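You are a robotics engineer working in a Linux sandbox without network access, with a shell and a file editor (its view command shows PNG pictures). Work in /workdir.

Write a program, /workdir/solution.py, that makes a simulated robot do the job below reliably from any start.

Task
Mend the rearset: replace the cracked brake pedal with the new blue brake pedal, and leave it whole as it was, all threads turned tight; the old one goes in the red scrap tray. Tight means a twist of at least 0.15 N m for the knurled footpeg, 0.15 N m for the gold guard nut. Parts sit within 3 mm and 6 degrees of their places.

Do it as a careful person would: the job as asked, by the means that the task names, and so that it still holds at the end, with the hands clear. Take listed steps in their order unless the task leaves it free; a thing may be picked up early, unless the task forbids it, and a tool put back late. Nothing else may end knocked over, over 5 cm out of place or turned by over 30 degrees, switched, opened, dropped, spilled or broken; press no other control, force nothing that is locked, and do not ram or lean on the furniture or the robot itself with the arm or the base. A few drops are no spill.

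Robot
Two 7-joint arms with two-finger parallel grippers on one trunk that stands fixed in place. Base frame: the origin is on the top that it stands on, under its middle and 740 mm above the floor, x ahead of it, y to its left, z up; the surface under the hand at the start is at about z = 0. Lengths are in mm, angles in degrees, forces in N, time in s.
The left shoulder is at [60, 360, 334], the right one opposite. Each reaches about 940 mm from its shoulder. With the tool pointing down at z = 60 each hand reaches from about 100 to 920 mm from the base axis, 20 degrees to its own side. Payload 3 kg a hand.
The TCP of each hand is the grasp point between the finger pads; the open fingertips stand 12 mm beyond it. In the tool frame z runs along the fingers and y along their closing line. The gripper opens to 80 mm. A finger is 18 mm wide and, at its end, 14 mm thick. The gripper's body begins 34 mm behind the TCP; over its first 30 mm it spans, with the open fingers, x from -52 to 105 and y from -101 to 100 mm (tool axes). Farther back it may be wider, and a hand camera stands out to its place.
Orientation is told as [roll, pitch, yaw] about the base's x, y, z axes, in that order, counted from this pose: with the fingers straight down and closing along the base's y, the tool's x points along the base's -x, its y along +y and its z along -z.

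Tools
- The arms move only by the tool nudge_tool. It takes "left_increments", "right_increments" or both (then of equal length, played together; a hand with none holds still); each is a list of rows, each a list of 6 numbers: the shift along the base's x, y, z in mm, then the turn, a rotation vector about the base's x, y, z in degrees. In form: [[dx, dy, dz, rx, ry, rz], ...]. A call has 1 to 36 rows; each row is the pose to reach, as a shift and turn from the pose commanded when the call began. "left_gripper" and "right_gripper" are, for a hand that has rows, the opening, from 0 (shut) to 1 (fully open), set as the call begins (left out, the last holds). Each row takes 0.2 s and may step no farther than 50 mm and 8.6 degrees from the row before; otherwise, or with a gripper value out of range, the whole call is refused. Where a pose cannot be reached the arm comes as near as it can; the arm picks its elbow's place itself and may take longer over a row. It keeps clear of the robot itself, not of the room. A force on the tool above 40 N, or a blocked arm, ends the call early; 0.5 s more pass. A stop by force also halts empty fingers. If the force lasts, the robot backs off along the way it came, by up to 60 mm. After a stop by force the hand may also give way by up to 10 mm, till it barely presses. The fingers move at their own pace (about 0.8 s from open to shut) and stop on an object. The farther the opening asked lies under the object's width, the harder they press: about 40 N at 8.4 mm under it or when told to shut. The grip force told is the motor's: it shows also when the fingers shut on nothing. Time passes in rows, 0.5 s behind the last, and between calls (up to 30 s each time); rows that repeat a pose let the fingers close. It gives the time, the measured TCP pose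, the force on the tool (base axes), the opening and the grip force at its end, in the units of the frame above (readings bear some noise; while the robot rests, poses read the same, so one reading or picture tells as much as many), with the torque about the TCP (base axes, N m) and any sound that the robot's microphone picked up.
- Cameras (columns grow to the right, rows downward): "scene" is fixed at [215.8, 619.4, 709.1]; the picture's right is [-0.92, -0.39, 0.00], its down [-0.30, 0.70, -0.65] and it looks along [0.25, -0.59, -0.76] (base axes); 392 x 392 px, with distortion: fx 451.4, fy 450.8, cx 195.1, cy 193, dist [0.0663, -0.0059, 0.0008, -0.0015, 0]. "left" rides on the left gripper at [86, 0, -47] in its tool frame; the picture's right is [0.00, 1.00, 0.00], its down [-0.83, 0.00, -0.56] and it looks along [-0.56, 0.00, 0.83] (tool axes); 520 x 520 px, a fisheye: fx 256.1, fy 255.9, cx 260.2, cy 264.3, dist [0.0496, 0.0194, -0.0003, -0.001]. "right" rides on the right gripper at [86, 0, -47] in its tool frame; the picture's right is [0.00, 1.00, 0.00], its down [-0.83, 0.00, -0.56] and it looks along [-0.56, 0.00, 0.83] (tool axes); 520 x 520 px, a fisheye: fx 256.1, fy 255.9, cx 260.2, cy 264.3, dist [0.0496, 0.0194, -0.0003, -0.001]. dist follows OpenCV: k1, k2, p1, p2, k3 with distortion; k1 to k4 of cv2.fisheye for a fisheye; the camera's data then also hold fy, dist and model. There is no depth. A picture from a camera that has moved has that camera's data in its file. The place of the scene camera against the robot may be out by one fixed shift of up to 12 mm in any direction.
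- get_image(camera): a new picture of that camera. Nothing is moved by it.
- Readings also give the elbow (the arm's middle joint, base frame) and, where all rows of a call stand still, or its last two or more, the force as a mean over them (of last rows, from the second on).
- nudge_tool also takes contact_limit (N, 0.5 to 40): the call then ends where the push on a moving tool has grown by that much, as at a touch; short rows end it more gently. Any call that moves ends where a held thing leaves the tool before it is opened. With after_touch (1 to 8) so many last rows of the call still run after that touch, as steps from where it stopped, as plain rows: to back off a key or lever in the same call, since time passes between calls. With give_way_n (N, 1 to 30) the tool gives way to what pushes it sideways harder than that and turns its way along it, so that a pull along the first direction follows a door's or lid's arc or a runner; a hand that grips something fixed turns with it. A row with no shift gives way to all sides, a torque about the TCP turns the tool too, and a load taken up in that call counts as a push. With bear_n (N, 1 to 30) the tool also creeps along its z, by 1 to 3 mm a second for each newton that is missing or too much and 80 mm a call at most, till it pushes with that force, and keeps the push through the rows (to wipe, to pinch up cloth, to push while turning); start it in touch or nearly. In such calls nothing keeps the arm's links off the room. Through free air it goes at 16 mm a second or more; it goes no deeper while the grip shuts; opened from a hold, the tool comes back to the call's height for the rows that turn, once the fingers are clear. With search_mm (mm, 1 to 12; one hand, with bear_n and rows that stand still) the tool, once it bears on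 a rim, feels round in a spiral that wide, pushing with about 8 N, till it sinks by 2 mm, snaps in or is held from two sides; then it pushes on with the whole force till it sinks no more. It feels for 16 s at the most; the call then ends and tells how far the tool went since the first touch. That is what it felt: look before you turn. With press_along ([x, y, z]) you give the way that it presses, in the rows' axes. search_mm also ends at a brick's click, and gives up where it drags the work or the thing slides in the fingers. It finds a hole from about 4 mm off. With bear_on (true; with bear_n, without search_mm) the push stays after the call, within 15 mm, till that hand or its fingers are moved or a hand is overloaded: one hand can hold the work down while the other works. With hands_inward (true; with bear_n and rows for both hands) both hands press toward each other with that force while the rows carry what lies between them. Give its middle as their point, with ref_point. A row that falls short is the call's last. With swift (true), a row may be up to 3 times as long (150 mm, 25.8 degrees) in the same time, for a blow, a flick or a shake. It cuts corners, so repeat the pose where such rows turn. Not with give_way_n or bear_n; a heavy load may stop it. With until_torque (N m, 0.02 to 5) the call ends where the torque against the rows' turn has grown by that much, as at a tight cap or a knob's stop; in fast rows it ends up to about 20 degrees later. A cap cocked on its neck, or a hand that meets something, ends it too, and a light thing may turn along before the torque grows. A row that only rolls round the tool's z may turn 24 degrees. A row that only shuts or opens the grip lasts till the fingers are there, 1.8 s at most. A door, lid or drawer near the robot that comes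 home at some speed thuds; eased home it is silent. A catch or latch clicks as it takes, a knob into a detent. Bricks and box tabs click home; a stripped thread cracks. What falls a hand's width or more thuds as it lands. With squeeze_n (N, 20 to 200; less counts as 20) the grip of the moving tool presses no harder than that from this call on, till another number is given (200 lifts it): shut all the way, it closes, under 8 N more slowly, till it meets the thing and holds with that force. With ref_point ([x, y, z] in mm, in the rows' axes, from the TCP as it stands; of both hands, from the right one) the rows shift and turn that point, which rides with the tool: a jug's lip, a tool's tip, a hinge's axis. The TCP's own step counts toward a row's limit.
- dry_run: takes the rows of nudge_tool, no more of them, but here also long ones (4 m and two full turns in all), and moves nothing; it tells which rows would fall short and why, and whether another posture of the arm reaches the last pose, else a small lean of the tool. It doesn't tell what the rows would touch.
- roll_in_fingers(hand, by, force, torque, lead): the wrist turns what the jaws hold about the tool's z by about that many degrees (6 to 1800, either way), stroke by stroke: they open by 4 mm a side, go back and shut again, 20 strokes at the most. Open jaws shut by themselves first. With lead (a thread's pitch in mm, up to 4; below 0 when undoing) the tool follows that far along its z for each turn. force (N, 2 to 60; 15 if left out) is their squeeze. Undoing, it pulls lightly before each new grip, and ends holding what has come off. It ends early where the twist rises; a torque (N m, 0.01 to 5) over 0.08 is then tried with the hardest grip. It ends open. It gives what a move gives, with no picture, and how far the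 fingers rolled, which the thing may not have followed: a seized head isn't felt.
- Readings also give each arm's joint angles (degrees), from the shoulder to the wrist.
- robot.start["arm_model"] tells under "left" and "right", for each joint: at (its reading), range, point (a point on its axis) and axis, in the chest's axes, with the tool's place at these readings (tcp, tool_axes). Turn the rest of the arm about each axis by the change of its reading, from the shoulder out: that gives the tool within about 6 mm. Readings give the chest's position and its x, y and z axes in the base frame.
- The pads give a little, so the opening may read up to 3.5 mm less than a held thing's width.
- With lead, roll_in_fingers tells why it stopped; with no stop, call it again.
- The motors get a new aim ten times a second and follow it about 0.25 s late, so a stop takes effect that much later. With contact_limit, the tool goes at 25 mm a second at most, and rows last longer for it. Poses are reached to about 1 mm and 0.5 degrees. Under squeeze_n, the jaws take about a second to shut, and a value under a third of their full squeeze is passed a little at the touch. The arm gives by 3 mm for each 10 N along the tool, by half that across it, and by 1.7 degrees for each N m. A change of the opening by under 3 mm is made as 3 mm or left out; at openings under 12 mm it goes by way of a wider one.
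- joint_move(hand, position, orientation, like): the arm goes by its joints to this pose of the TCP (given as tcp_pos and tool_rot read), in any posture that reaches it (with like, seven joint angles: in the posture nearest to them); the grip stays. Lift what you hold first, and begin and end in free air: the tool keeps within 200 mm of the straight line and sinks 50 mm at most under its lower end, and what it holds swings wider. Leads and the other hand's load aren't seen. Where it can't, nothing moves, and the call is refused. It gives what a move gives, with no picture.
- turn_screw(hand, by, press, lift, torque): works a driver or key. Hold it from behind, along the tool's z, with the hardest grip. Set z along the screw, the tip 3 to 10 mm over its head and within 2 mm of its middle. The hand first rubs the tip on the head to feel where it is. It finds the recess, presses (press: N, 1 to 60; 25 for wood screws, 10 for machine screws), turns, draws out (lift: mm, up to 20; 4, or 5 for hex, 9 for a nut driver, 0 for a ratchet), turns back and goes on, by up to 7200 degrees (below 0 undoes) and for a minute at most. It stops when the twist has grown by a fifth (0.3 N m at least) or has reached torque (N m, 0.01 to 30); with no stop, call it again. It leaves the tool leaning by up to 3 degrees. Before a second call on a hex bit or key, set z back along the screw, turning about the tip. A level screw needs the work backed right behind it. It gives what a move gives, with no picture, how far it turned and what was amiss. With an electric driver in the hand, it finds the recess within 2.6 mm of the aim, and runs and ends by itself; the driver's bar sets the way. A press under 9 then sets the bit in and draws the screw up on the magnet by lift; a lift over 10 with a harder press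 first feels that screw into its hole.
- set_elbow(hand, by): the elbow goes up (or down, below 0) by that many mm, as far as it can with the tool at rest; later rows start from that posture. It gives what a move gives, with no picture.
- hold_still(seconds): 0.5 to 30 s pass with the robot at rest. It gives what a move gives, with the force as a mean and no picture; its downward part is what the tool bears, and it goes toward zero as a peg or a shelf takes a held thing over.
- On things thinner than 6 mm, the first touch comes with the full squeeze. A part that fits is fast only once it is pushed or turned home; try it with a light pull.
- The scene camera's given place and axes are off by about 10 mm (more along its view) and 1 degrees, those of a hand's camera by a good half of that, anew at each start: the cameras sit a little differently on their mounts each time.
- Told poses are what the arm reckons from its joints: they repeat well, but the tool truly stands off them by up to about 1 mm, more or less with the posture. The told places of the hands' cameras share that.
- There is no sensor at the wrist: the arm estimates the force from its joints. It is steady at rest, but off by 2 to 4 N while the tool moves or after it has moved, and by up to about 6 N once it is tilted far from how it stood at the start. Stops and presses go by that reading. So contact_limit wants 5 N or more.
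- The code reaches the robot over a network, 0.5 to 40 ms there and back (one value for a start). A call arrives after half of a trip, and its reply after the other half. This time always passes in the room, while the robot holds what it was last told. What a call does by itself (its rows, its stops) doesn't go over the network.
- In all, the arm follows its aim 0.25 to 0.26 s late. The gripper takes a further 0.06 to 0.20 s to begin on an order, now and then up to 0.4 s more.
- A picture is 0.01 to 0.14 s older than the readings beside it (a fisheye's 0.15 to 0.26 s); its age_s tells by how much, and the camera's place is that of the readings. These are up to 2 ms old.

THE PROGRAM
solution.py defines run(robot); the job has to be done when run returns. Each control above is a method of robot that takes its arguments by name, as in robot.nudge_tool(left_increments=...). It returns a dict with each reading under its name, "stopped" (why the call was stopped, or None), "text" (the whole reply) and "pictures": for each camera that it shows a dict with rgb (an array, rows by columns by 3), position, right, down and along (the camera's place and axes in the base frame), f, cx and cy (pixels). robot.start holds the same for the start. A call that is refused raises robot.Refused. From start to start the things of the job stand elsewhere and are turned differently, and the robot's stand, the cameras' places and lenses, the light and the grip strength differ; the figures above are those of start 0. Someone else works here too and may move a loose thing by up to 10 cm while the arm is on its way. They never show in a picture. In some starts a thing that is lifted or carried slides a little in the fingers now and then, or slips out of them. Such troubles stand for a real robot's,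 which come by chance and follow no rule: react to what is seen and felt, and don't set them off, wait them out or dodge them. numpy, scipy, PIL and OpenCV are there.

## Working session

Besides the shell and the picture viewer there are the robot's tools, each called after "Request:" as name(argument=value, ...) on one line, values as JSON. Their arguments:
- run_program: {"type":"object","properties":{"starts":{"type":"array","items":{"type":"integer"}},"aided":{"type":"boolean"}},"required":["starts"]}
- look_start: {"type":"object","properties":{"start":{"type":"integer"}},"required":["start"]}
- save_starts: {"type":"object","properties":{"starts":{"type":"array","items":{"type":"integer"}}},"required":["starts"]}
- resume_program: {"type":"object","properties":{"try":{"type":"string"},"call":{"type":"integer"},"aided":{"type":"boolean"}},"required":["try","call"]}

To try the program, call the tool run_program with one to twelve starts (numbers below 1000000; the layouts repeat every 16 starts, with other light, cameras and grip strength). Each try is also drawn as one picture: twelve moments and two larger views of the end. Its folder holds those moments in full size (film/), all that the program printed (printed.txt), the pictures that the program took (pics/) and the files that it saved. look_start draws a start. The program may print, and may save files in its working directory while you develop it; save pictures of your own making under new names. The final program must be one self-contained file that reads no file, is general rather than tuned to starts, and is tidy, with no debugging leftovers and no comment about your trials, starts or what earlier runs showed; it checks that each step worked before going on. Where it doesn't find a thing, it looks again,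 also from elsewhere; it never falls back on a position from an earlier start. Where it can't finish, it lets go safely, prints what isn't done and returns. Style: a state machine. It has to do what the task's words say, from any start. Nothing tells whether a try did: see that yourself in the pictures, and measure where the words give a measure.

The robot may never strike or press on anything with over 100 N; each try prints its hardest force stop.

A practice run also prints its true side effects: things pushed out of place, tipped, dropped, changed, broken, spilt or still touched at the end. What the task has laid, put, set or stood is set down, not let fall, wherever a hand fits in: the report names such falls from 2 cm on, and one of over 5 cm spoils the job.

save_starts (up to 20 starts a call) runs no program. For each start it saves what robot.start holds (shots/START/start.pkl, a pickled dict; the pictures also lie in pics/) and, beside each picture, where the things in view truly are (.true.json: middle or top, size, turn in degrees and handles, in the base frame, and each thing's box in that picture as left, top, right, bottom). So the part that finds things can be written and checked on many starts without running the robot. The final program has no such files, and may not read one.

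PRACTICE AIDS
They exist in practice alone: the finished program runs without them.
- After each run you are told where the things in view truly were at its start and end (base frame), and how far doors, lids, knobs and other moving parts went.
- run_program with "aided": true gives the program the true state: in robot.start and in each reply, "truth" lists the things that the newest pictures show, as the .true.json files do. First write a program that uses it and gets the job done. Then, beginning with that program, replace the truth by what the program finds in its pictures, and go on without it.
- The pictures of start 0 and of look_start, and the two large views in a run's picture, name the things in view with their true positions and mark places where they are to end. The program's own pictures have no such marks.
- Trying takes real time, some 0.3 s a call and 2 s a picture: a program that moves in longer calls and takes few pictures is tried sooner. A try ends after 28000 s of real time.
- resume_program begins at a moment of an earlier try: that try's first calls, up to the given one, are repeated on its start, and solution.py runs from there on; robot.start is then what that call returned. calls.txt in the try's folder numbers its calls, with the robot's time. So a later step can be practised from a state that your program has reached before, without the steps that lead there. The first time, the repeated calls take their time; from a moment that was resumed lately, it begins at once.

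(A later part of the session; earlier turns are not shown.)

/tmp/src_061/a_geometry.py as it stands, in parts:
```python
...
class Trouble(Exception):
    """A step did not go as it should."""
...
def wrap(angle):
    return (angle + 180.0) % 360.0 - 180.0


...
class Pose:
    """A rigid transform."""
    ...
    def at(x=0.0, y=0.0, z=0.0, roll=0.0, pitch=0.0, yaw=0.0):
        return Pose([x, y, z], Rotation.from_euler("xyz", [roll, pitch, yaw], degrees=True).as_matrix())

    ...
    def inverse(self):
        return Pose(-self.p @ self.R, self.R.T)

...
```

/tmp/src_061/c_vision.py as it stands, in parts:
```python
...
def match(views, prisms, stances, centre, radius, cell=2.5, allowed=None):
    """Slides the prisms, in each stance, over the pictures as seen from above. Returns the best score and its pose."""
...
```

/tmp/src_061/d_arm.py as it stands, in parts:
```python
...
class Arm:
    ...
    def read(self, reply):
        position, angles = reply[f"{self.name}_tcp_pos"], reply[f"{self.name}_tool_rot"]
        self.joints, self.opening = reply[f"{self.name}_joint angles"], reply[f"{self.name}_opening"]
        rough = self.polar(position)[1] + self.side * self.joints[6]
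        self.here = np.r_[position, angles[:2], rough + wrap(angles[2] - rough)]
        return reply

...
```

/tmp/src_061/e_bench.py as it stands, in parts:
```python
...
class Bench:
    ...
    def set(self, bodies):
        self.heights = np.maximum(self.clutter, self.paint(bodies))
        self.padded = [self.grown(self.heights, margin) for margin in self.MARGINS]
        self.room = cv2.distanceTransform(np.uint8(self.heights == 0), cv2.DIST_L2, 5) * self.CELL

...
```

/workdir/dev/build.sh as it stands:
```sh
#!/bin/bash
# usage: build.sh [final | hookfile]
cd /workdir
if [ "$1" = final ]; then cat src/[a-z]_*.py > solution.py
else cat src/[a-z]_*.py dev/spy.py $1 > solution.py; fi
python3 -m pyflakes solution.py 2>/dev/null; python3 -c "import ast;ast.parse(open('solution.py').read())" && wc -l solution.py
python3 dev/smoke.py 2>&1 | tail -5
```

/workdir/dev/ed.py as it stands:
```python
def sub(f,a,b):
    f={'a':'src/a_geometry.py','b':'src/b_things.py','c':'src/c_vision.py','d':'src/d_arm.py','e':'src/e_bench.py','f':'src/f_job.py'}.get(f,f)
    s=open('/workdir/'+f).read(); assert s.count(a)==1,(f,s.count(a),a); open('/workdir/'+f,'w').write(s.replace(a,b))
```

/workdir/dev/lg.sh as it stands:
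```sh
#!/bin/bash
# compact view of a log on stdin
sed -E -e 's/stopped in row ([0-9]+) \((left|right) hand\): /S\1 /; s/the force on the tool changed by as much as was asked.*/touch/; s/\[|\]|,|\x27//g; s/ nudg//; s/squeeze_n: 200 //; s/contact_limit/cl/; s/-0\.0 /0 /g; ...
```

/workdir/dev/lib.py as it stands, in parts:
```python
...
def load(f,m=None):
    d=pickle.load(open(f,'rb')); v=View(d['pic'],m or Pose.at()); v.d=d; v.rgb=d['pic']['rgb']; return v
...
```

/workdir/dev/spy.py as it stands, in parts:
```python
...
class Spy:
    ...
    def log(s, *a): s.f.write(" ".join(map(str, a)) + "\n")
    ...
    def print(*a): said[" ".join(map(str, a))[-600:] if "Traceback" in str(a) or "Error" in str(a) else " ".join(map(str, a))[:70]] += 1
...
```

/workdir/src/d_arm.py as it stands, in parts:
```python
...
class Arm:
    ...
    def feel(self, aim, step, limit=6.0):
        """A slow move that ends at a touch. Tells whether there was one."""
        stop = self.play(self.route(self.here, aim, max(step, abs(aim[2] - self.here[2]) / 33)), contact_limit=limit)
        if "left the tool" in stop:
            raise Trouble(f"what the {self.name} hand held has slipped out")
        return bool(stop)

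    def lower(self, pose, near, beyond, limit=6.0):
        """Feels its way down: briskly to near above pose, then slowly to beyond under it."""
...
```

```bash
cd /workdir && dev/build.sh final; awk '/^SIGHT footpeg/{n++} n>=2' runs/063_start156/log.txt | grep "^  [0-9]\|^[A-Z]" | head -24 | dev/lg.sh 130; for r in 062_start156 062_start157; do echo $r; awk '{d=$2-p; p=$2; if ($4!="nudge_tool") printf "[%s]%s ", $1, substr($4,1,1); else printf "%.1f ", d}' runs/$r/calls.txt; echo; done
```

```text
1582 solution.py
smoke ok
SIGHT footpeg t=1356
 629 1358 L 2x0 0 14.9 0 0 0 -> 291.9 75.7 134.9 -0.1 0.4 -97.3 F 0.1 1.2 1.1 op 31.8 j 19 -8 34 162 10 25 -53 {hardest press of b
 630 1361 L 13x131.8 -256.6 0.1 -0.3 -0.3 82.3 -> 424.1 -181 134.6 0.1 0.1 -15 F 0.5 0.6 1.4 op 31.8 j 38 34 19 103 -15 46 50 {har
 632 PIC left
GRASP footpeg t=1362
 633 1363 L 1x0 0 0 0 0 0 {gripper: 0.51} -> 424.1 -180.8 134.7 0.1 0.1 -15.1 F 0.5 0.6 1.5 op 40.7 j 38 34 19 104 -15 46 50 {hard
 634 1364 L 3x-44 11.6 0 -0.1 -0.1 0.1 -> 379.7 -168.9 134.9 0 0 -15.1 F 0.4 1.6 1.2 op 40.7 j 39 29 20 112 -14 42 53 {hardest pre
 635 1365 L 2x0.4 -0.3 -38.9 0 0 0.1 -> 380.4 -169.2 96.2 0.1 0.1 -15.1 F 0.4 -0.1 1.3 op 40.7 j 40 33 19 111 -16 38 54 {hardest p
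 636 1367 L 9x-0.3 0 -32.2 -0.1 -0.1 0.1 {cl: 9} -> 380.5 -169.4 63.6 0.1 0.1 -15.1 F -1.9 -0.1 0.9 op 40.7 j 42 37 17 111 -18 35 
 637 1369 L 7x-0.4 0.2 -7.6 -0.1 -0.1 0.1 {cl: 9} -> 379.9 -169.4 56.5 -0.3 -0.2 -14.7 F -0.2 -0.2 0.9 op 40.7 j 42 38 17 111 -18 
 638 1370 L 1x0 0 0 0 0 0 {gripper: 0} -> 379.9 -169.4 56.5 -0.3 -0.2 -14.7 F -0.2 -0.4 1 op 22.9 j 42 38 17 111 -18 34 56 {hardes
LIFT footpeg t=1370
 639 1372 L 3x0 0 12 0 0 0 {cl: 15} -> 379.6 -169 68 -0.3 -0.2 -14.7 F -0.6 -1 -1 op 22.9 j 42 36 17 111 -18 35 56 {hardest press 
CARRY footpeg t=1372
 640 1373 L 3x0 0 71.5 0 0 0 -> 379.7 -168.6 139.8 -0.3 -0.2 -14.7 F -0.2 -0.6 -0.4 op 22.9 j 40 28 20 112 -14 42 53 {hardest pres
 641 1375 L 7x-138.8 174.7 -0.3 0 0 16.8 -> 241.3 5.6 139 -0.3 -0.3 2.1 F 0 -0.1 -0.8 op 22.9 j 39 -3 25 157 3 26 63 {hardest pres
MOUNT footpeg t=1375
 642 1376 L 5x-0.4 0.5 -17.5 0 0.1 0 {cl: 9} -> 240.4 5.5 122 -0.3 -0.3 2.1 F 0.3 -0.7 0.2 op 22.9 j 38 0 25 157 0 22 66 {hardest 
 643 1380 L 15x0.5 0.6 -15.5 0 0.1 0 {cl: 6} -> 240.5 5.8 109.7 -0.3 -0.4 2.1 F -0.9 0.9 0.9 op 22.9 j 38 3 24 157 -4 20 68 S14 to
TIGHTEN footpeg t=1380
 644 1388 L roll {by: 220 force: 35 lead: 1.5 torque: 0.3} -> 241.1 5.6 108.3 0.3 -0.1 141.9 F -0.4 -0.7 -0.7 op 35.9 j 23 4 38 15
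 645 1392 L 15x0 0 0 0 0 -139.8 -> 241.6 5.4 108.5 0.1 -0.2 2.2 F 0.6 -1.1 0.6 op 35.9 j 38 3 24 156 -4 21 68 {hardest press of ba
 646 1393 L 2x-0.7 0.7 0.6 -0.1 0.2 -0.1 -> 240.7 5.7 108.5 0.1 -0.2 2 F 0.1 -0.6 1.1 op 35.9 j 38 3 24 157 -4 21 68 {hardest pres
 647 1402 L roll {by: 220 force: 35 lead: 1.5 torque: 0.3} -> 241 5.9 107.7 -0.2 0.1 142.1 F -0.3 0.3 0.2 op 35.9 j 22 4 39 157 -7
062_start156
1.4 1.1 1.0 0.9 2.6 0.9 3.0 1.3 [9]h [10]g 1.0 2.2 1.0 [14]h [15]g 1.0 4.6 0.9 [19]h [20]g 3.3 1.5 [23]h [24]g 3.5 [26]h [27]g 3.4 [29]h [30]g 3.3 [32]h [33]g 2.6 3.1 4.6 3.9 [38]s 1.0 2.1 1.3 [42]h [43]g 1.0 2.3 0.9 [47]h [48]g 1.0 4.6 0.9 [52]h [53]g 3.1 1.5 [56]h [57]g 3.4 [59]h [60]g 3.5 [62]h [63]g 3.4 [65]h [66]g 1.9 5.3 3.1 1.0 2.1 2.2 1.1 5.4 1.3 3.6 0.9 1.0 5.3 1.4 3.5 1.0 1.1 5.4 1.4 3.5 1.0 0.9 5.4 1.3 3.6 0.9 1.0 5.3 1.4 3.5 1.0 1.1 5.4 1.4 3.5 0.9 1.0 5.4 1.3 2.1 1.1 2.0 2.3 0.9 1.4 1.0 1.1 [114]h [115]g 2.7 2.1 4.3 4.0 [120]s 1.3 2.3 2.3 2.2 1.9 1.0 5.3 1.6 3.6 0.9 1.0 5.3 1.4 3.5 1.0 1.1 5.4 1.4 3.5 1.0 0.9 5.3 1.4 3.6 0.9 1.2 5.3 1.4 3.5 1.0 1.1 5.4 1.3 3.6 0.9 1.0 5.3 1.4 3.6 0.9 1.0 5.3 1.8 3.6 1.0 0.9 5.4 1.4 3.5 1.0 1.3 5.3 1.2 5.3 1.8 1.1 2.0 2.2 1.2 1.3 1.0 1.2 0.9 [184]h [185]g 1.3 1.0 1.7 2.2 2.1 1.2 5.3 1.8 3.6 0.9 1.0 5.3 1.4 3.5 1.0 0.9 5.4 1.3 3.6 0.9 1.0 5.3 1.4 3.6 0.9 1.1 5.4 1.4 3.5 1.0 0.9 5.4 1.3 3.6 0.9 1.0 5.3 1.4 3.6 0.9 0.9 5.4 1.4 3.5 1.0 0.9 5.4 1.3 3.6 0.9 1.0 5.3 1.2 2.3 1.2 1.9 2.5 1.1 1.4 1.0 1.1 [247]h [248]g 1.3 1.3 3.3 2.2 2.1 0.9 1.8 1.1 3.5 1.2 1.9 1.9 1.2 1.3 1.0 1.2 [265]h [266]g 2.1 4.3 [269]h [270]g 1.1 3.0 1.9 2.1 2.2 1.4 3.0 1.0 3.2 1.1 2.0 2.6 1.1 1.4 1.8 [286]h [287]g 1.7 2.9 4.7 4.0 [292]s 4.4 1.2 [295]h [296]g 1.1 1.0 1.3 1.1 2.2 2.1 1.2 1.1 1.3 2.6 4.7 1.8 0.9 2.0 2.4 0.9 1.4 1.0 1.5 [316]h [317]g 5.5 3.9 [320]h [321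]g 1.1 1.2 1.1 2.4 2.1 1.2 1.1 1.3 2.0 3.5 0.9 1.6 5.2 1.0 1.3 1.4 1.0 [339]h [340]g 2.0 1.9 4.9 4.0 [345]s 2.7 2.5 [348]h [349]g 1.2 1.2 1.0 2.3 2.2 0.9 1.2 1.3 3.3 1.6 4.7 1.0 1.3 3.5 1.1 [365]h [366]g 1.0 1.2 1.0 2.3 2.0 1.3 1.4 1.2 2.1 1.6 2.6 [378]r 3.6 0.9 [381]r 3.6 0.9 [384]r 3.5 1.0 [387]r 3.5 1.0 [390]r 3.5 0.9 [393]r 3.6 0.9 [396]r 3.6 0.9 [399]r 3.5 1.0 [402]r 3.5 0.9 [405]r 1.3 3.9 0.9 [409]h [410]g 1.0 1.0 1.1 1.2 2.1 2.4 1.1 1.2 1.2 5.2 2.1 1.6 2.5 [424]r 3.5 1.0 [427]r 3.5 1.0 [430]r 3.6 0.9 [433]r 3.6 0.9 [436]r 3.6 0.9 [439]r 3.5 1.0 [442]r 3.6 0.9 [445]r 3.6 0.9 [448]r 3.6 0.9 [451]r 1.3 1.1 2.1 [455]h [456]g 1.0 1.2 0.9 2.4 2.1 1.2 1.1 1.3 3.1 1.6 3.1 [468]r 3.6 0.9 [471]r 3.5 1.0 [474]r 3.5 1.0 [477]r 3.5 1.0 [480]r 3.6 0.9 [483]r 3.6 0.9 [486]r 1.4 1.0 1.9 [490]h [491]g 2.0 2.0 4.7 
062_start157
1.4 1.1 0.9 1.7 3.0 0.9 2.9 1.3 [9]h [10]g 0.9 2.2 0.9 [14]h [15]g 1.0 4.5 0.9 [19]h [20]g 3.2 1.6 [23]h [24]g 3.2 [26]h [27]g 3.4 [29]h [30]g 3.5 [32]h [33]g 2.5 3.1 4.7 4.0 [38]s 0.9 2.2 1.3 [42]h [43]g 1.0 2.1 0.9 [47]h [48]g 1.0 4.5 1.0 [52]h [53]g 3.4 1.6 [56]h [57]g 3.4 [59]h [60]g 1.2 3.3 [63]h [64]g 3.5 [66]h [67]g 2.0 5.3 3.1 1.0 2.3 2.1 0.9 5.4 1.7 3.6 0.9 0.9 5.3 1.4 3.5 0.9 1.0 5.3 1.7 3.6 0.9 0.9 5.3 1.4 3.5 1.0 1.1 5.3 1.3 3.6 0.9 1.1 5.3 1.4 3.5 1.0 0.9 5.3 1.5 1.1 2.2 1.2 1.9 1.8 0.9 1.3 1.0 1.1 [116]h [117]g 1.2 5.3 2.3 0.9 2.3 2.2 0.9 5.3 1.4 3.5 0.9 1.0 5.3 1.5 3.5 1.0 1.1 5.3 1.4 3.5 0.9 1.0 5.3 1.3 3.6 0.9 0.9 5.3 1.4 3.5 0.9 1.2 5.3 1.5 3.5 1.0 0.9 5.3 1.4 3.5 0.9 1.2 5.3 1.3 3.6 0.9 0.9 5.3 1.4 3.5 0.9 0.9 5.4 1.1 1.1 5.1 1.7 1.2 1.9 2.2 1.0 1.3 1.0 1.1 0.9 [183]h [184]g 1.2 1.2 1.6 2.3 1.9 1.1 5.4 1.3 3.5 1.0 0.9 5.3 1.3 3.6 0.9 1.1 5.4 1.3 3.5 0.9 1.2 5.3 1.3 3.6 0.9 1.1 5.4 1.3 3.5 0.9 1.0 5.3 1.3 3.6 0.9 1.1 5.3 1.4 3.5 0.9 1.2 5.3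 1.4 3.5 0.9 1.1 5.4 1.3 3.5 1.0 1.1 5.3 1.1 1.9 1.1 1.9 2.7 1.2 1.3 1.0 1.1 [246]h [247]g 1.1 1.2 3.1 2.1 2.2 0.9 1.7 1.1 2.1 1.8 1.2 1.9 2.3 1.1 1.4 2.5 1.7 [265]s 1.8 2.6 [268]h [269]g 2.0 1.9 [272]h [273]g 1.0 2.6 1.8 2.3 1.9 1.6 3.0 1.0 3.3 1.2 1.9 2.1 1.3 1.4 1.8 0.9 [290]h [291]g 5.2 1.1 [294]h [295]g 1.6 1.1 2.4 1.9 1.4 1.1 1.3 4.7 0.9 1.6 5.1 1.0 1.3 1.4 1.1 [311]h [312]g 1.1 3.2 1.3 [316]h [317]g 1.0 1.0 1.2 1.1 2.1 2.1 1.2 1.1 1.4 2.8 0.9 1.5 4.9 0.9 1.3 3.3 1.1 [335]h [336]g 1.0 1.2 0.9 2.3 2.1 1.2 1.1 1.2 1.7 1.6 2.5 [348]r 3.5 0.9 [351]r 3.5 0.9 [354]r 3.5 0.9 [357]r 3.5 1.0 [360]r 3.5 1.0 [363]r 3.6 0.9 [366]r 3.6 0.9 [369]r 3.6 0.9 [372]r 3.5 0.9 [375]r 1.3 3.7 1.1 [379]h [380]g 1.0 0.9 1.2 0.9 2.3 2.1 1.2 1.1 1.2 5.2 1.7 1.5 2.6 [394]r 3.6 1.1 [397]r 3.6 0.9 [400]r 3.5 1.0 [403]r 3.6 0.9 [406]r 3.6 0.9 [409]r 3.6 0.9 [412]r 3.5 0.9 [415]r 3.5 0.9 [418]r 3.5 0.9 [421]r 1.3 1.0 3.6 [425]h [426]g 1.0 1.1 1.0 2.1 2.1 1.1 1.2 1.2 2.1 0.9 1.6 3.0 [439]r 3.6 0.9 [442]r 3.6 0.9 [445]r 3.6 0.9 [448]r 3.5 0.9 [451]r 3.6 0.9 [454]r 3.5 0.9 [457]r 1.4 0.9 2.0 [461]h [462]g 1.4 1.9 5.3 1.1 
```

```bash
cd /workdir && grep -o "{'hardest.*" runs/063_start156/log.txt | sort | uniq -c; grep -n -m1 "hardest" runs/063_start156/log.txt | cut -c1-420; n=$(grep -n -m1 "hardest" runs/063_start156/log.txt | cut -d: -f1); sed -n $((n-50)),$((n+12))p runs/063_start156/log.txt | dev/lg.sh 170; grep -l hardest runs/*/log.txt | tr '\n' ' '
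```

```text
      1 {'hardest press of base, trunk or arm so f': '45 N', 'fingers rolled': '108.0', 'strokes': '3'}
      1 {'hardest press of base, trunk or arm so f': '45 N', 'fingers rolled': '168.0', 'strokes': '3'}
     15 {'hardest press of base, trunk or arm so f': '45 N', 'fingers rolled': '220.0', 'strokes': '2'}
    108 {'hardest press of base, trunk or arm so f': '45 N'}
810:  525 1070 L nudg 24x[-0.5, -0.9, -23.9, 0.2, -0.1, 0.1] {'contact_limit': 10} -> [576.2, 305.7, 38.8] [0.6, 49.5, -134.5] F [0.3, 0.6, 2.4] op 20.0 j [82, 66, -49, 137, 52, -6, -132] stopped in row 5 (left hand): the arm was blocked (forearm on something outside); the commanded pose is now the measured one {'the left forearm leant on something, up ': '', 'hardest press of base, trunk or arm so f': '45 N'}
 = right guard nut 1 table pose 567.69 226.7 15.05 143.55 -65.73 54.02 grip 0 0 -1.4 180 -50 15 goal 567.69 226.7 15.05 143.55 -65.73 54.02 table cpu 0
 T nut 574 228 10 -72 tilt 90 -4 25 inhand -9.2 -0.2 -48.9 -87.3
 T nut 294 26 67 -59 tilt 0 59 74 inhand -292.2 -120.9 118. -74.3
SEARCH guard nut 1 t=1018
 498 1019 R 3x0 0 54.5 0 0 0 -> 566.6 226.4 114.2 0.1 -20.5 15.2 F 1 -0.2 -0.9 op 38.5 j 48 49 3 83 -24 34 53 
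 499 1020 R 5x-50.3 -1.4 -0.7 -5.9 19.6 2.4 -> 516 225 113.3 0 0 17.5 F 1.2 0.4 0.9 op 38.5 j 42 50 13 76 -12 55 41 
 500 1022 R 4x54.4 -8.5 0.2 0 0 21.3 -> 570.4 216 113.6 0 0.1 39.1 F 0.2 0.7 0.2 op 38.5 j 38 57 16 64 -15 61 16 
 501 1023 R 2x0 0.5 -34.1 0.1 -0.1 -0.3 -> 570.2 217 79.5 0.2 -0.3 38.6 F 0.4 0.4 0.3 op 38.5 j 39 60 16 63 -16 58 16 
 503 PIC right
 504 1025 R 2x0 0 21.7 0 0 0 -> 570.7 217.1 101.2 0 -0.1 38.6 F 0.8 1.2 0.8 op 38.5 j 39 58 16 63 -15 60 16 
 505 1026 R 3x-53 2 0 -0.1 0.1 11 -> 517.2 219 101.6 -0.1 -0.3 49.7 F 0.3 0.7 -0.1 op 38.5 j 38 51 18 78 -18 54 11 
 506 1030 R 15x27.1 19.6 -0.4 -0.4 0.1 99.1 -> 544.7 238.6 99.9 0.1 0 148.9 F 0.5 0.8 0.4 op 38.5 j 32 63 32 62 -32 63 -85 
 507 1031 R 2x-0.4 0 -20.4 0.1 -0.1 -0.1 -> 544 238.6 80.4 0.1 0.1 148.8 F 0.7 0.5 0.8 op 38.5 j 32 64 31 62 -32 62 -85 
 509 PIC right
 = right guard nut 1 astray pose 566.32 226.55 11 -14.87 90 0 grip 0 0 -1.4 180 -50 15 goal 567.69 226.7 15.05 143.55 -65.73 54.02 table cpu 0.8
 T nut 574 228 10 -72 tilt 90 -4 25 inhand -31. -6.5 -70.5 139.2
 T nut 294 26 67 -59 tilt 0 59 74 inhand 103.8 311.5 -13.9 152.2
PLAN guard nut 1 t=1032
 510 1035 R 7x0 0 243.5 0 0 0 -> 543.8 238.8 323.7 0.1 0 148.8 F 1.2 0.2 0.4 op 38.5 j 36 53 34 45 -27 88 -90 
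 511 1039 R 17x-201 -248.8 106.3 0 -0.1 -97.7 -> 343.6 -10.3 430 -0.3 0.1 50.9 F 0.8 1.3 -0.1 op 38.5 j 12 -24 34 125 13 76 -12 
 512 1043 R 18x85 -607.8 0 0.3 -0.1 -85.9 -> 428 -618.3 429.8 0.1 0 -35 F 0.9 1.6 -0.4 op 38.5 j -30 -20 -5 125 -2 75 1 
 513 1047 L 17x-50.5 -576.2 -0.7 -0.1 0.2 -80.1 -> 377.9 41.1 430 -0.1 0 -44.9 F 2 1.1 1.7 op 31.8 j 15 -22 26 125 10 76 -8 
 514 1048 L set_ {by: 300} -> 378.4 41.5 429.6 -0.1 0.1 -44.9 F 0.4 -0.5 1 op 31.8 j 42 -20 3 125 1 75 -1 {left hand out of reach approached as fa: row 1}
 = left guard nut 1 astray pose 566.32 226.55 11 -14.87 90 0 grip -4.85 0 8 0 70 -180 goal 567.69 226.7 15.05 143.55 -65.73 54.02 table cpu 0.3
SIGHT guard nut 1 t=1048
 = left guard nut 1 astray pose 566.32 226.55 11 -14.87 90 0 grip -4.85 0 8 0 70 -180 goal 567.69 226.7 15.05 143.55 -65.73 54.02 table cpu 0
 T nut 574 228 10 -72 tilt 90 -4 25 inhand 7.6 270.9 -419.1 -27.1
 T nut 294 26 67 -59 tilt 0 59 74 inhand -48.2 -69.9 -362.8 -14.1
GRASP guard nut 1 t=1048
 515 1049 L 1x0 0 0 0 0 0 {gripper: 0.48} -> 378.3 41.5 429.5 -0.1 0.1 -44.9 F 0.3 -0.5 0.9 op 38.9 j 42 -20 3 125 1 75 -1 
 516 1054 L 20x195.8 187.1 0 -23.5 6.2 -118.8 -> 573.9 228.6 429.8 0.2 -20.2 -165.1 F -0.7 -0.5 -0.3 op 38.9 j 40 8 -32 94 12 98 -157 
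 517 1056 L 10x0.2 0 -373.9 0.2 -0.1 -0.1 -> 574.3 228.8 55.7 0 -19.9 -165 F -0.9 1.1 2.2 op 38.9 j 37 35 -26 115 29 55 -173 
 518 1059 L 8x-0.2 -0.2 -31.8 0 0.1 -0.1 {cl: 9} -> 574.3 228.5 23.4 -0.1 -19.9 -165.5 F 0 -1.2 0.8 op 38.9 j 35 39 -23 114 31 52 -175 
 519 1061 L 7x-0.2 0.1 -7.5 -0.1 0.1 0.4 {cl: 9} -> 573.9 228.6 16.5 -0.1 -19.9 -165 F -0.2 0.9 0.3 op 38.9 j 35 40 -23 114 31 52 -175 
 520 1062 L 1x0 0 0 0 0 0 {gripper: 0} -> 573.9 228.6 16.4 -0.1 -19.9 -165 F -0.3 1 0.4 op 20 j 35 40 -23 114 31 52 -175 
 = left guard nut 1 astray pose 566.32 226.55 11 -14.87 90 0 grip -5.5 0 8 0 70 180 goal 567.69 226.7 15.05 143.55 -65.73 54.02 table cpu 0.2
 T nut 574 229 10 -73 tilt 90 -4 25 inhand -2.4 -0.4 -6. 92
 T nut 294 26 67 -59 tilt 0 59 74 inhand 320.7 123.4 -62.1 106
LIFT guard nut 1 t=1062
 521 1063 L 3x0 0 12 0 0 0 {cl: 15} -> 574 227.9 28.8 -0.1 -19.9 -165 F 0.9 -0.4 0.2 op 20 j 36 38 -24 114 31 53 -175 
 T nut 574 228 22 -73 tilt 90 8 37 inhand -2.3 -0.1 -6.4 92
 T nut 294 26 67 -59 tilt 0 59 74 inhand 316.4 122.7 -73.7 106
CARRY guard nut 1 t=1063
 522 1064 L 2x0 0 18.1 0 0 0 -> 573.4 227.9 46.6 -0.1 -19.9 -165 F 1.1 -0.4 -0.5 op 20 j 36 36 -25 115 30 54 -174 
 523 1068 L 15x1.6 77.1 0.3 35 -60.9 26.2 -> 575.5 305.1 47.4 0.1 49.6 -135 F 0.9 0 0.9 op 20 j 83 66 -50 137 52 -6 -133 
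 = left guard nut 1 hand pose 566.32 226.55 11 -14.87 90 0 grip -5.5 0 8 0 70 180 goal 576.68 306.68 5.44 0 20.34 45 table cpu 0.3
 T nut 579 309 46 -66 tilt 21 33 58 inhand -2.3 -0.3 -4.9 69
 T nut 294 26 67 -59 tilt 0 59 74 inhand 242. -1.1 314.6 76
LAY guard nut 1 t=1068
 524 1069 L 7x-0.5 -0.1 -26.5 0.1 0 0.1 {cl: 9} -> 575.5 305.9 38.8 0.1 49.5 -135 F 0.3 0.3 2.3 op 20 j 82 66 -49 137 52 -6 -133 S4 the arm was blocked; the commanded pos
 525 1070 L 24x-0.5 -0.9 -23.9 0.2 -0.1 0.1 {cl: 10} -> 576.2 305.7 38.8 0.6 49.5 -134.5 F 0.3 0.6 2.4 op 20 j 82 66 -49 137 52 -6 -132 S5 the arm was blocked (forearm on
TROUBLE the guard nut 1 doesnt come down on the table
 T nut 579 310 37 -66 tilt 21 25 49 inhand -1.9 -1.1 -5. 68.5
 T nut 294 26 67 -59 tilt 0 59 74 inhand 236.6 -1.9 320.5 75.5
RECOVER guard nut 1 t=1070
 526 1071 L 1x0 0 0 0 0 0 {gripper: 0} -> 576.3 305.6 38.9 0.6 49.5 -134.5 F 0.3 0.6 2.5 op 20 j 82 66 -49 137 52 -6 -132 {the left forearm leant on something up : hardes
 527 1073 L 7x0 0 25 0 0 0 {cl: 15} -> 576 305.9 63.4 0.6 49.5 -134.6 F 0.7 0.8 0.7 op 20 j 84 64 -52 139 50 -5 -133 {the left forearm leant on something up : hardest pre
 528 1076 L 10x0 0 366.6 0 0 0 -> 575.7 305.9 430.3 0.5 49.6 -134.6 F 0 0.8 2.3 op 19.6 j 115 62 -112 137 32 37 -147 {hardest press of base trunk or arm so f: 45 N}
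 529 1080 L 20x-105.6 -356 -0.3 -54.8 0.3 83.7 -> 470 -50.4 429.6 -0.1 0 -45.2 F 0 0.4 1 op 19.6 j 111 64 -110 95 61 105 -38 {hardest press of base trunk or arm so f: 45 
 530 1082 L set_ {by: 300} -> 470.8 -49.7 429.2 -0.1 -0.1 -45.2 F -0.7 -0.5 0.4 op 19.6 j 115 10 -75 100 10 77 -7 {left hand out of reach approached as fa: row 1 hardest 
 T nut 469 -49 422 38 tilt 70 406 438 inhand -1.8 -0.8 -7.2 83.2
 T nut 294 26 67 -59 tilt 0 59 74 inhand -178.9 -71.5 -362. -13.8
CARRY guard nut 1 t=1082
runs/013_start1/log.txt runs/015_start18/log.txt runs/016_start9/log.txt runs/019_start44/log.txt runs/019_start46/log.txt runs/032_start57/log.txt runs/046_start2/log.txt runs/063_start156/log.txt 
```

```bash
cd /workdir && grep -h "blocked" runs/0[2-6]*/log.txt | grep -v TROUBLE | dev/lg.sh 190 | tail -30; for r in 032_start57 046_start2 019_start44 019_start46; do grep -m1 "hardest" runs/$r/log.txt | dev/lg.sh 300; done; cat > solution.py <<'EOF'
def run(robot):
    s = robot.start
    print({k: v for k, v in s.items() if k.startswith(("stop", "hardest", "time"))})
EOF
```

```text
 35 57 R join {position: 430.1 -620.9 430 orientation: 0 0 -35.18171660258409 like: -35.18171660258409 -15 0 120 0 75 0} -> 472.5 -592.1 412 -53.6 16.7 -53.6 F -0.3 -1.6 0.1 op 80 j -78 34 8
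 41 65 R join {position: 472.5 -592.1 430 orientation: 0 0 -29.36500709124133 like: -29.36500709124133 -15 0 120 0 75 0} -> 472.6 -591.7 411.7 -53.5 16.8 -53.6 F 0 -0.4 1.3 op 80 j -78 34 82
 42 66 L 2x0 0 0 0 0 0 -> 300.7 0.5 330.5 0.1 0.3 0.1 F 0.3 -1 1.1 op 80 j 32 -21 23 140 10 61 49 S2 the arm was blocked (hand on something outside); the commanded pose is now the measured o
 50 805 R 18x-3.2 -1.1 -19.5 -0.2 0.3 -0.1 {cl: 6} -> 534.6 -373.2 51.4 -2 71.8 103.3 F -1.1 -0.4 0.7 op 72.5 j 25 35 -6 130 -79 71 -16 S3 the arm was blocked (hand on something outside); th
 51 806 R 11x-4.4 -2 -9.8 -0.3 0.6 -0.2 {cl: 10} -> 536.1 -373.2 51.3 -3.7 71.7 101.6 F -1.1 -1.7 -1.1 op 72.5 j 25 35 -6 129 -79 71 -15 S7 the arm was blocked (hand on something outside); t
 524 1069 L 7x-0.5 -0.1 -26.5 0.1 0 0.1 {cl: 9} -> 575.5 305.9 38.8 0.1 49.5 -135 F 0.3 0.3 2.3 op 20 j 82 66 -49 137 52 -6 -133 S4 the arm was blocked; the commanded pose is now the measure
 525 1070 L 24x-0.5 -0.9 -23.9 0.2 -0.1 0.1 {cl: 10} -> 576.2 305.7 38.8 0.6 49.5 -134.5 F 0.3 0.6 2.4 op 20 j 82 66 -49 137 52 -6 -132 S5 the arm was blocked (forearm on something outside);
 35 57 R join {position: 430.1 -620.9 430 orientation: 0 0 -35.18171660258409 like: -35.18171660258409 -15 0 120 0 75 0} -> 472.5 -592.1 412 -53.6 16.7 -53.6 F -0.3 -1.6 0.1 op 80 j -78 34 82 96 -52 134 48 stopped (right hand): the arm was blocked; the commanded pose is now the measured one {the rig
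 49 804 R 7x0.5 -0.4 -26.1 0 0.3 0.2 {cl: 9} -> 533.4 -374.1 51.1 -1.1 71.9 104.1 F -1.3 -2.2 0.1 op 72.5 j 25 35 -6 130 -79 71 -16 {the right wrist leant on something up t: hardest press of base trunk or arm so f: 36 N}
 86 255 L roll {by: -220 force: 35 lead: -1.5} -> 221.6 12.8 111.2 0.3 0.1 -18 F -2.4 1 -0.4 op 0 j 33 0 32 159 -1 21 48 the force on the tool passed its limit at 54 N (the readings are from after the stop); the commanded pose is now the measured one {stops so far: 1 the hardest at 54 N fingers roll
 356 1130 R 2x0 0 21.2 0 0 0 -> 217.4 -1.1 119.3 0 -0.4 -139.2 F -0.3 -0.4 0 op 23 j 27 0 39 158 1 23 -155 S2 the force on the tool passed its limit at 84 N (the readings are from after the stop); the commanded pose is now the me {head pan tilt: -5.7 68.8 stops so far: 1 the hardest at 84 N}
```

Request:
resume_program(try="062_start156", call=250)

```text
start 156: the program ran to its end; ended at 512 s after 0 calls; force stops 0; side effects: none; picture: runs/064_start156/film.png
truly, at the start (base frame, mm): blue brake pedal middle [247.0, -279.0, 23.0], turned -29.0 degrees; heel guard middle [272.0, 55.0, 64.0], turned -94.0 degrees; knurled footpeg middle [240.0, 6.0, 87.0], turned -94.0 degrees; gold guard nut middle [292.0, 76.0, 66.0], turned -94.0 degrees; gold guard nut middle [294.0, 26.0, 66.0], turned -94.0 degrees; cracked brake pedal middle [233.0, -32.0, 53.0], turned -94.0 degrees; red scrap tray top [318.0, 241.0, 4.0], turned -94.0 degrees; rearset leaflet middle [562.0, -144.0, 133.0], turned -84.0 degrees; awning degreaser can middle [670.0, 455.0, 107.0], turned -94.0 degrees; awning silicone spray can middle [598.0, -502.0, 107.0], turned -94.0 degrees; steel drip pan middle [496.0, 468.0, 10.0], turned -94.0 degrees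; red scrap tray middle [318.0, 241.0, 15.0], turned -94.0 degrees
truly, at the end (base frame, mm): blue brake pedal middle [247.0, -279.0, 23.0], turned -29.0 degrees; heel guard middle [272.0, 55.0, 64.0], turned -94.0 degrees; knurled footpeg middle [379.0, -170.0, 40.0], turned -8.0 degrees; gold guard nut middle [401.0, -10.0, 8.0], turned 128.0 degrees; gold guard nut middle [479.0, 230.0, 8.0], turned -67.0 degrees; cracked brake pedal middle [233.0, -32.0, 53.0], turned -94.0 degrees; red scrap tray top [318.0, 241.0, 4.0], turned -94.0 degrees; red scrap tray middle [318.0, 241.0, 15.0], turned -94.0 degrees; steel drip pan middle [496.0, 468.0, 10.0], turned -94.0 degrees; awning degreaser can middle [670.0, 455.0, 107.0], turned -94.0 degrees; rearset leaflet middle [562.0, -144.0, 133.0], turned -84.0 degrees
{'stopped': None, 'time_s': 512.0}
```

Request:
resume_program(try="062_start156", call=407)

```text
start 156: the program ran to its end; ended at 773 s after 0 calls; force stops 1, the hardest at 62 N; side effects: none; picture: runs/065_start156/film.png
truly, at the start (base frame, mm): blue brake pedal middle [247.0, -279.0, 23.0], turned -29.0 degrees; heel guard middle [272.0, 55.0, 64.0], turned -94.0 degrees; knurled footpeg middle [240.0, 6.0, 87.0], turned -94.0 degrees; gold guard nut middle [292.0, 76.0, 66.0], turned -94.0 degrees; gold guard nut middle [294.0, 26.0, 66.0], turned -94.0 degrees; cracked brake pedal middle [233.0, -32.0, 53.0], turned -94.0 degrees; red scrap tray top [318.0, 241.0, 4.0], turned -94.0 degrees; rearset leaflet middle [562.0, -144.0, 133.0], turned -84.0 degrees; awning degreaser can middle [670.0, 455.0, 107.0], turned -94.0 degrees; awning silicone spray can middle [598.0, -502.0, 107.0], turned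 -94.0 degrees; steel drip pan middle [496.0, 468.0, 10.0], turned -94.0 degrees; red scrap tray middle [318.0, 241.0, 15.0], turned -94.0 degrees
truly, at the end (base frame, mm): blue brake pedal middle [311.0, -247.0, 23.0], turned 119.0 degrees; heel guard middle [271.0, 57.0, 70.0], turned -95.0 degrees; knurled footpeg middle [379.0, -170.0, 40.0], turned -8.0 degrees; gold guard nut middle [401.0, -10.0, 8.0], turned 128.0 degrees; gold guard nut middle [479.0, 230.0, 8.0], turned -67.0 degrees; cracked brake pedal middle [318.0, 240.0, 27.0], turned 177.0 degrees; red scrap tray top [318.0, 241.0, 4.0], turned -94.0 degrees; rearset leaflet middle [562.0, -144.0, 133.0], turned -84.0 degrees; red scrap tray middle [318.0, 241.0, 15.0], turned -94.0 degrees
{'stopped': None, 'time_s': 773.0, 'stops so far': '1, the hardest at 62 N'}
```

```bash
cd /workdir && dev/build.sh final; for f in $(grep -l "passed its limit" runs/0[2-6]*/log.txt); do awk -v f=${f:5:12} '/^[A-Z]+ .*t=/{s=$0} /passed its limit/ && !/^TROUBLE/{print f, s, $0}' $f; done | sed -E 's/\(the readings.*//; s/the force on the tool passed its limit at//' | dev/lg.sh 230 | tail -24; python3 - <<'EOF'
import cv2,numpy as np,glob
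fs=sorted(glob.glob('/workdir/runs/062_start156/pics/*.png'))
fs=[f for f in fs if int(f.split('/')[-1][:3])>=142]
ims=[cv2.putText(cv2.resize(cv2.imread(f)[:440,20:500],None,fx=.62,fy=.62,interpolation=cv2.INTER_AREA),f.split('/')[-1][:5],(5,15),0,.5,(0,255,255)) for f in fs]
while len(ims)%5: ims.append(ims[0]*0)
cv2.imwrite('/tmp/m.png',np.vstack([np.hstack(ims[i:i+5]) for i in range(0,len(ims),5)]))
EOF
```

```text
1582 solution.py
smoke ok
020_start45/ MOUNT footpeg t=1008 444 1012 L 14x0.4 0.1 -14.8 0 -0.1 0.1 {cl: 6} -> 175.8 -64.3 109.2 -0.1 -0.1 -9.9 F -0.7 -3.1 -3.2 op 23 j 36 10 37 149 -14 24 75 S13 47 N 
020_start46/ MOUNT footpeg t=995 437 1000 R 14x0.6 0.5 -14.5 0.1 0.1 -0.1 {cl: 6} -> 218.2 -0.5 109 -0.2 0 -138.5 F -0.8 2.3 -2.1 op 23 j 29 2 37 158 -4 20 -153 S13 44 N 
029_start55/ MOUNT footpeg t=1066 458 1071 L 14x0.2 -0.1 -14.3 -0.1 0.3 -0.1 {cl: 6} -> 178.3 -5.1 108.3 0 -0.2 -7.3 F -3.8 2.3 1 op 22.2 j 48 1 24 159 -2 20 66 S14 52 N 
056_start128 CARRY footpeg t=1501 920 1502 L 7x119.6 -196.1 0 0.1 0.1 -13.9 -> 240.6 -54 139 0.3 0 -1.7 F -0.4 2.9 4.4 op 23.4 j 4 10 61 146 -17 30 77 S2 55 N 
056_start141 CARRY footpeg t=209 113 210 L 8x204.6 -86.4 0 0.3 0.3 -5.3 -> 182.5 -65.3 140.3 1.2 0.6 -10.3 F 0.5 2.1 -0.5 op 23.2 j 65 3 9 148 -1 30 64 S2 54 N 
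```

View /tmp/m.png

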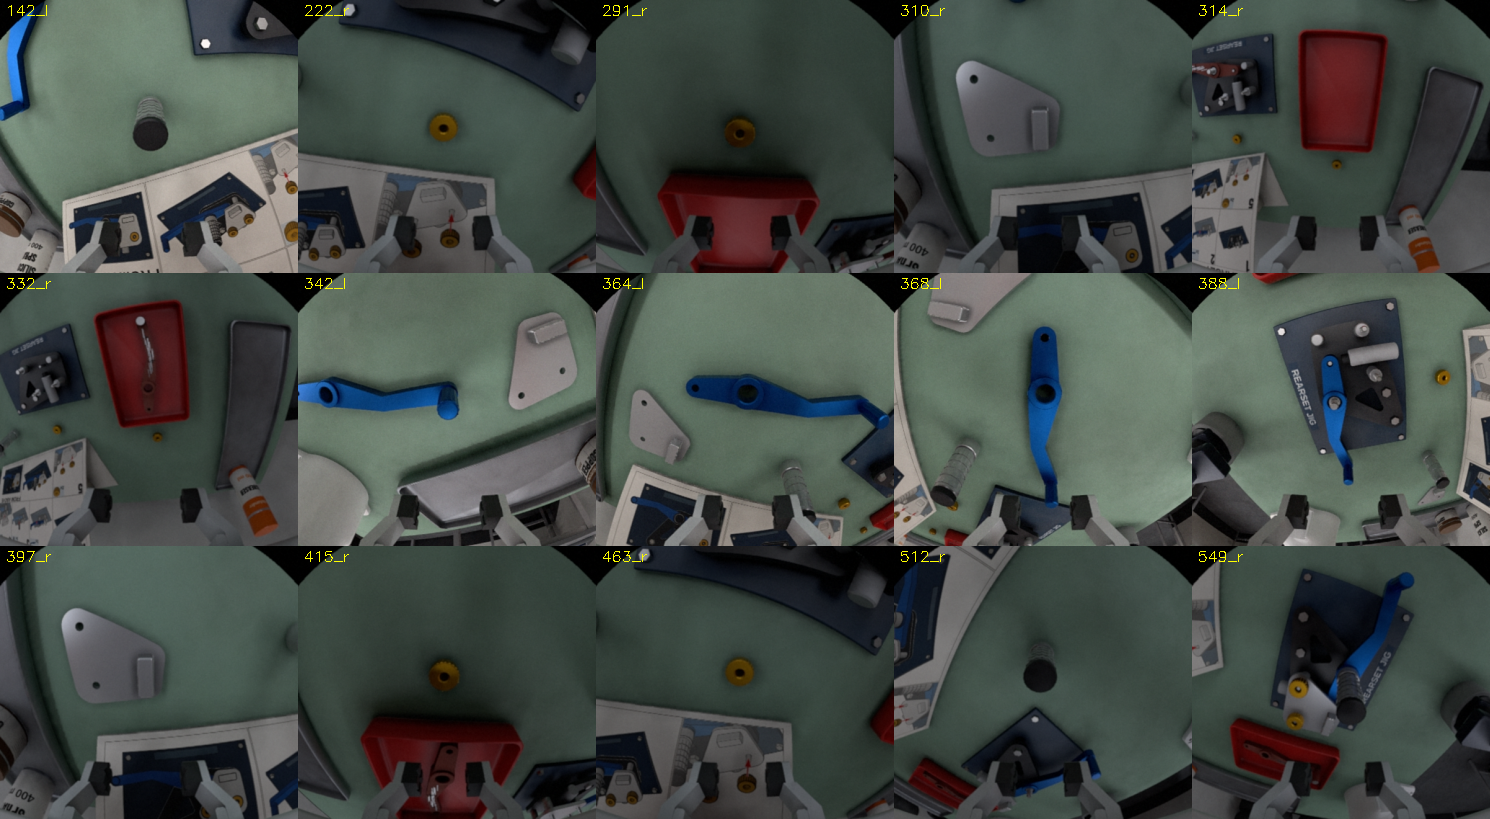

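```bash
cd /workdir && cat > /tmp/w.py <<'EOF'
exec(open('/workdir/dev/lib.py').read())
import re
rows=[]
for f in glob.glob('/workdir/runs/0[3-6]*/log.txt'):
    for l in open(f):
        m=re.match(r"  \d+ \d+ ([LR]) nudg.*-> (\[.*?\]) (\[.*?\]) F .* j (\[.*?\])",l)
        if m:
            p,r,j=(eval(m.group(k)) for k in (2,3,4)); P_=Pose.at(*p,*r); s=1 if m.group(1)=='L' else -1
            if P_.tilt>35 and p[2]<70:
                e=[]
                for h in (0,150,334):
                    x,y,_=P_.inverse()([60,360*s,h]); e.append(wrap(math.degrees(math.atan2(y,x))-(180-s*j[6])))
                rows.append((s,round(r[1]/5)*5,round(wrap(180-s*j[6])/5)*5,*np.round(e),j[5]))
R=np.array(sorted(set(rows))); print(len(R)); print(np.abs(R[:,3:6]).mean(0),np.abs(R[:,3:6]).max(0))
low=R[np.abs(wrap(R[:,2]-np.where(R[:,1]>0,0,180)))<110]; _,i=np.unique(low[:,:3],axis=0,return_index=True); print(low[i].astype(int))
EOF
python3 /tmp/w.py
```

```text
77
[68.15584416 57.24675325 45.31168831] [134. 136. 139.]
[[  1 -50  80  30  16  -3  11]
 [  1  35 -25  -7 -14 -26 -28]
 [  1  35 -20  -8 -14 -25 -23]
 [  1  50 -50 -11 -25 -44  -6]
 [  1  50 -45 -12 -25 -45  -6]]
```

```bash
cd /workdir && sed -i 's/^low=R.*/low=R; _,i=np.unique(np.round(low[:,:3]\/[1,10,15]),axis=0,return_index=True); print(low[i].astype(int))/' /tmp/w.py && python3 /tmp/w.py; python3 - <<'EOF'
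import pickle,glob
s=pickle.load(open(sorted(glob.glob('/workdir/shots/*/start.pkl'))[0],'rb'))
print(s['arm_model']['left'])
EOF
```

```text
77
[68.15584416 57.24675325 45.31168831] [134. 136. 139.]
[[  -1  -40   50  134  136  138   17]
 [  -1   40 -140   50   38   25   41]
 [  -1   40  155  -78  -65  -48   49]
 [  -1   40  160  -79  -65  -49   48]
 [  -1   50  120  -54  -45  -33   55]
 [  -1   50  160  -98  -82  -60   53]
 [  -1   70 -165   65   33   13   87]
 [  -1   70  155  -35   23   23   80]
 [  -1   70  165  -85  -68  -48   71]
 [   1  -50   70   47   37   23   16]
 [   1   40 -160   85   71   54   38]
 [   1   40 -155   82   69   52   40]
 [   1   40 -140  105   97   83   31]
 [   1   35  -25   -7  -14  -26  -28]
 [   1   35  -20   -8  -14  -25  -23]
 [   1   50 -165  -49  -40  -35   99]
 [   1   50 -125   55   39   19    4]
 [   1   50  -50  -11  -25  -44   -6]
 [   1   70 -135   42   31   17  110]]
{'at': [11.36, 13.7, 5.43, 105.94, -1.48, 60.4, 17.35], 'range': [[-164.0, 164.0], [-99.0, 99.0], [-164.0, 164.0], [6.0, 174.0], [-164.0, 164.0], [-33.0, 179.0], [-209.0, 119.0]], 'point': [[60.0, 360.0, 0.0], [60.0, 360.0, 0.0], [133.4, 345.3, 307.0], [210.1, 321.9, 287.6], [568.3, 212.1, 169.8], [568.3, 212.1, 169.8], [652.3, 185.8, 62.8]], 'axis': [[0.0, 0.0, -1.0], [0.197, 0.9804, 0.0], [-0.2323, 0.0467, -0.9715], [0.2863, 0.9579, -0.0224], [-0.83, 0.2596, 0.4936], [0.2986, 0.9544, 0.0001], [-0.0004, 0.0, 1.0]], 'slides': [False, False, False, False, False, False, False], 'tcp': [652.4, 185.8, -37.2], 'tool_axes': [[-1.0, 0.0003, -0.0004], [0.0003, 1.0, 0.0], [0.0004, 0.0, -1.0]]}
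```

```bash
cd /workdir && cat > /tmp/e.py <<'EOF'
exec(open('dev/ed.py').read())
sub('d', '''            raise Trouble(f"what the {self.name} hand held has slipped out")
''', '''            raise Trouble(f"what the {self.name} hand held has slipped out")
        if "blocked" in stop:
            raise Trouble(f"the {self.name} arm has met something")
''')
EOF
python3 /tmp/e.py; dev/build.sh dev/h_drop.py
```

```text
1690 solution.py
smoke ok
```

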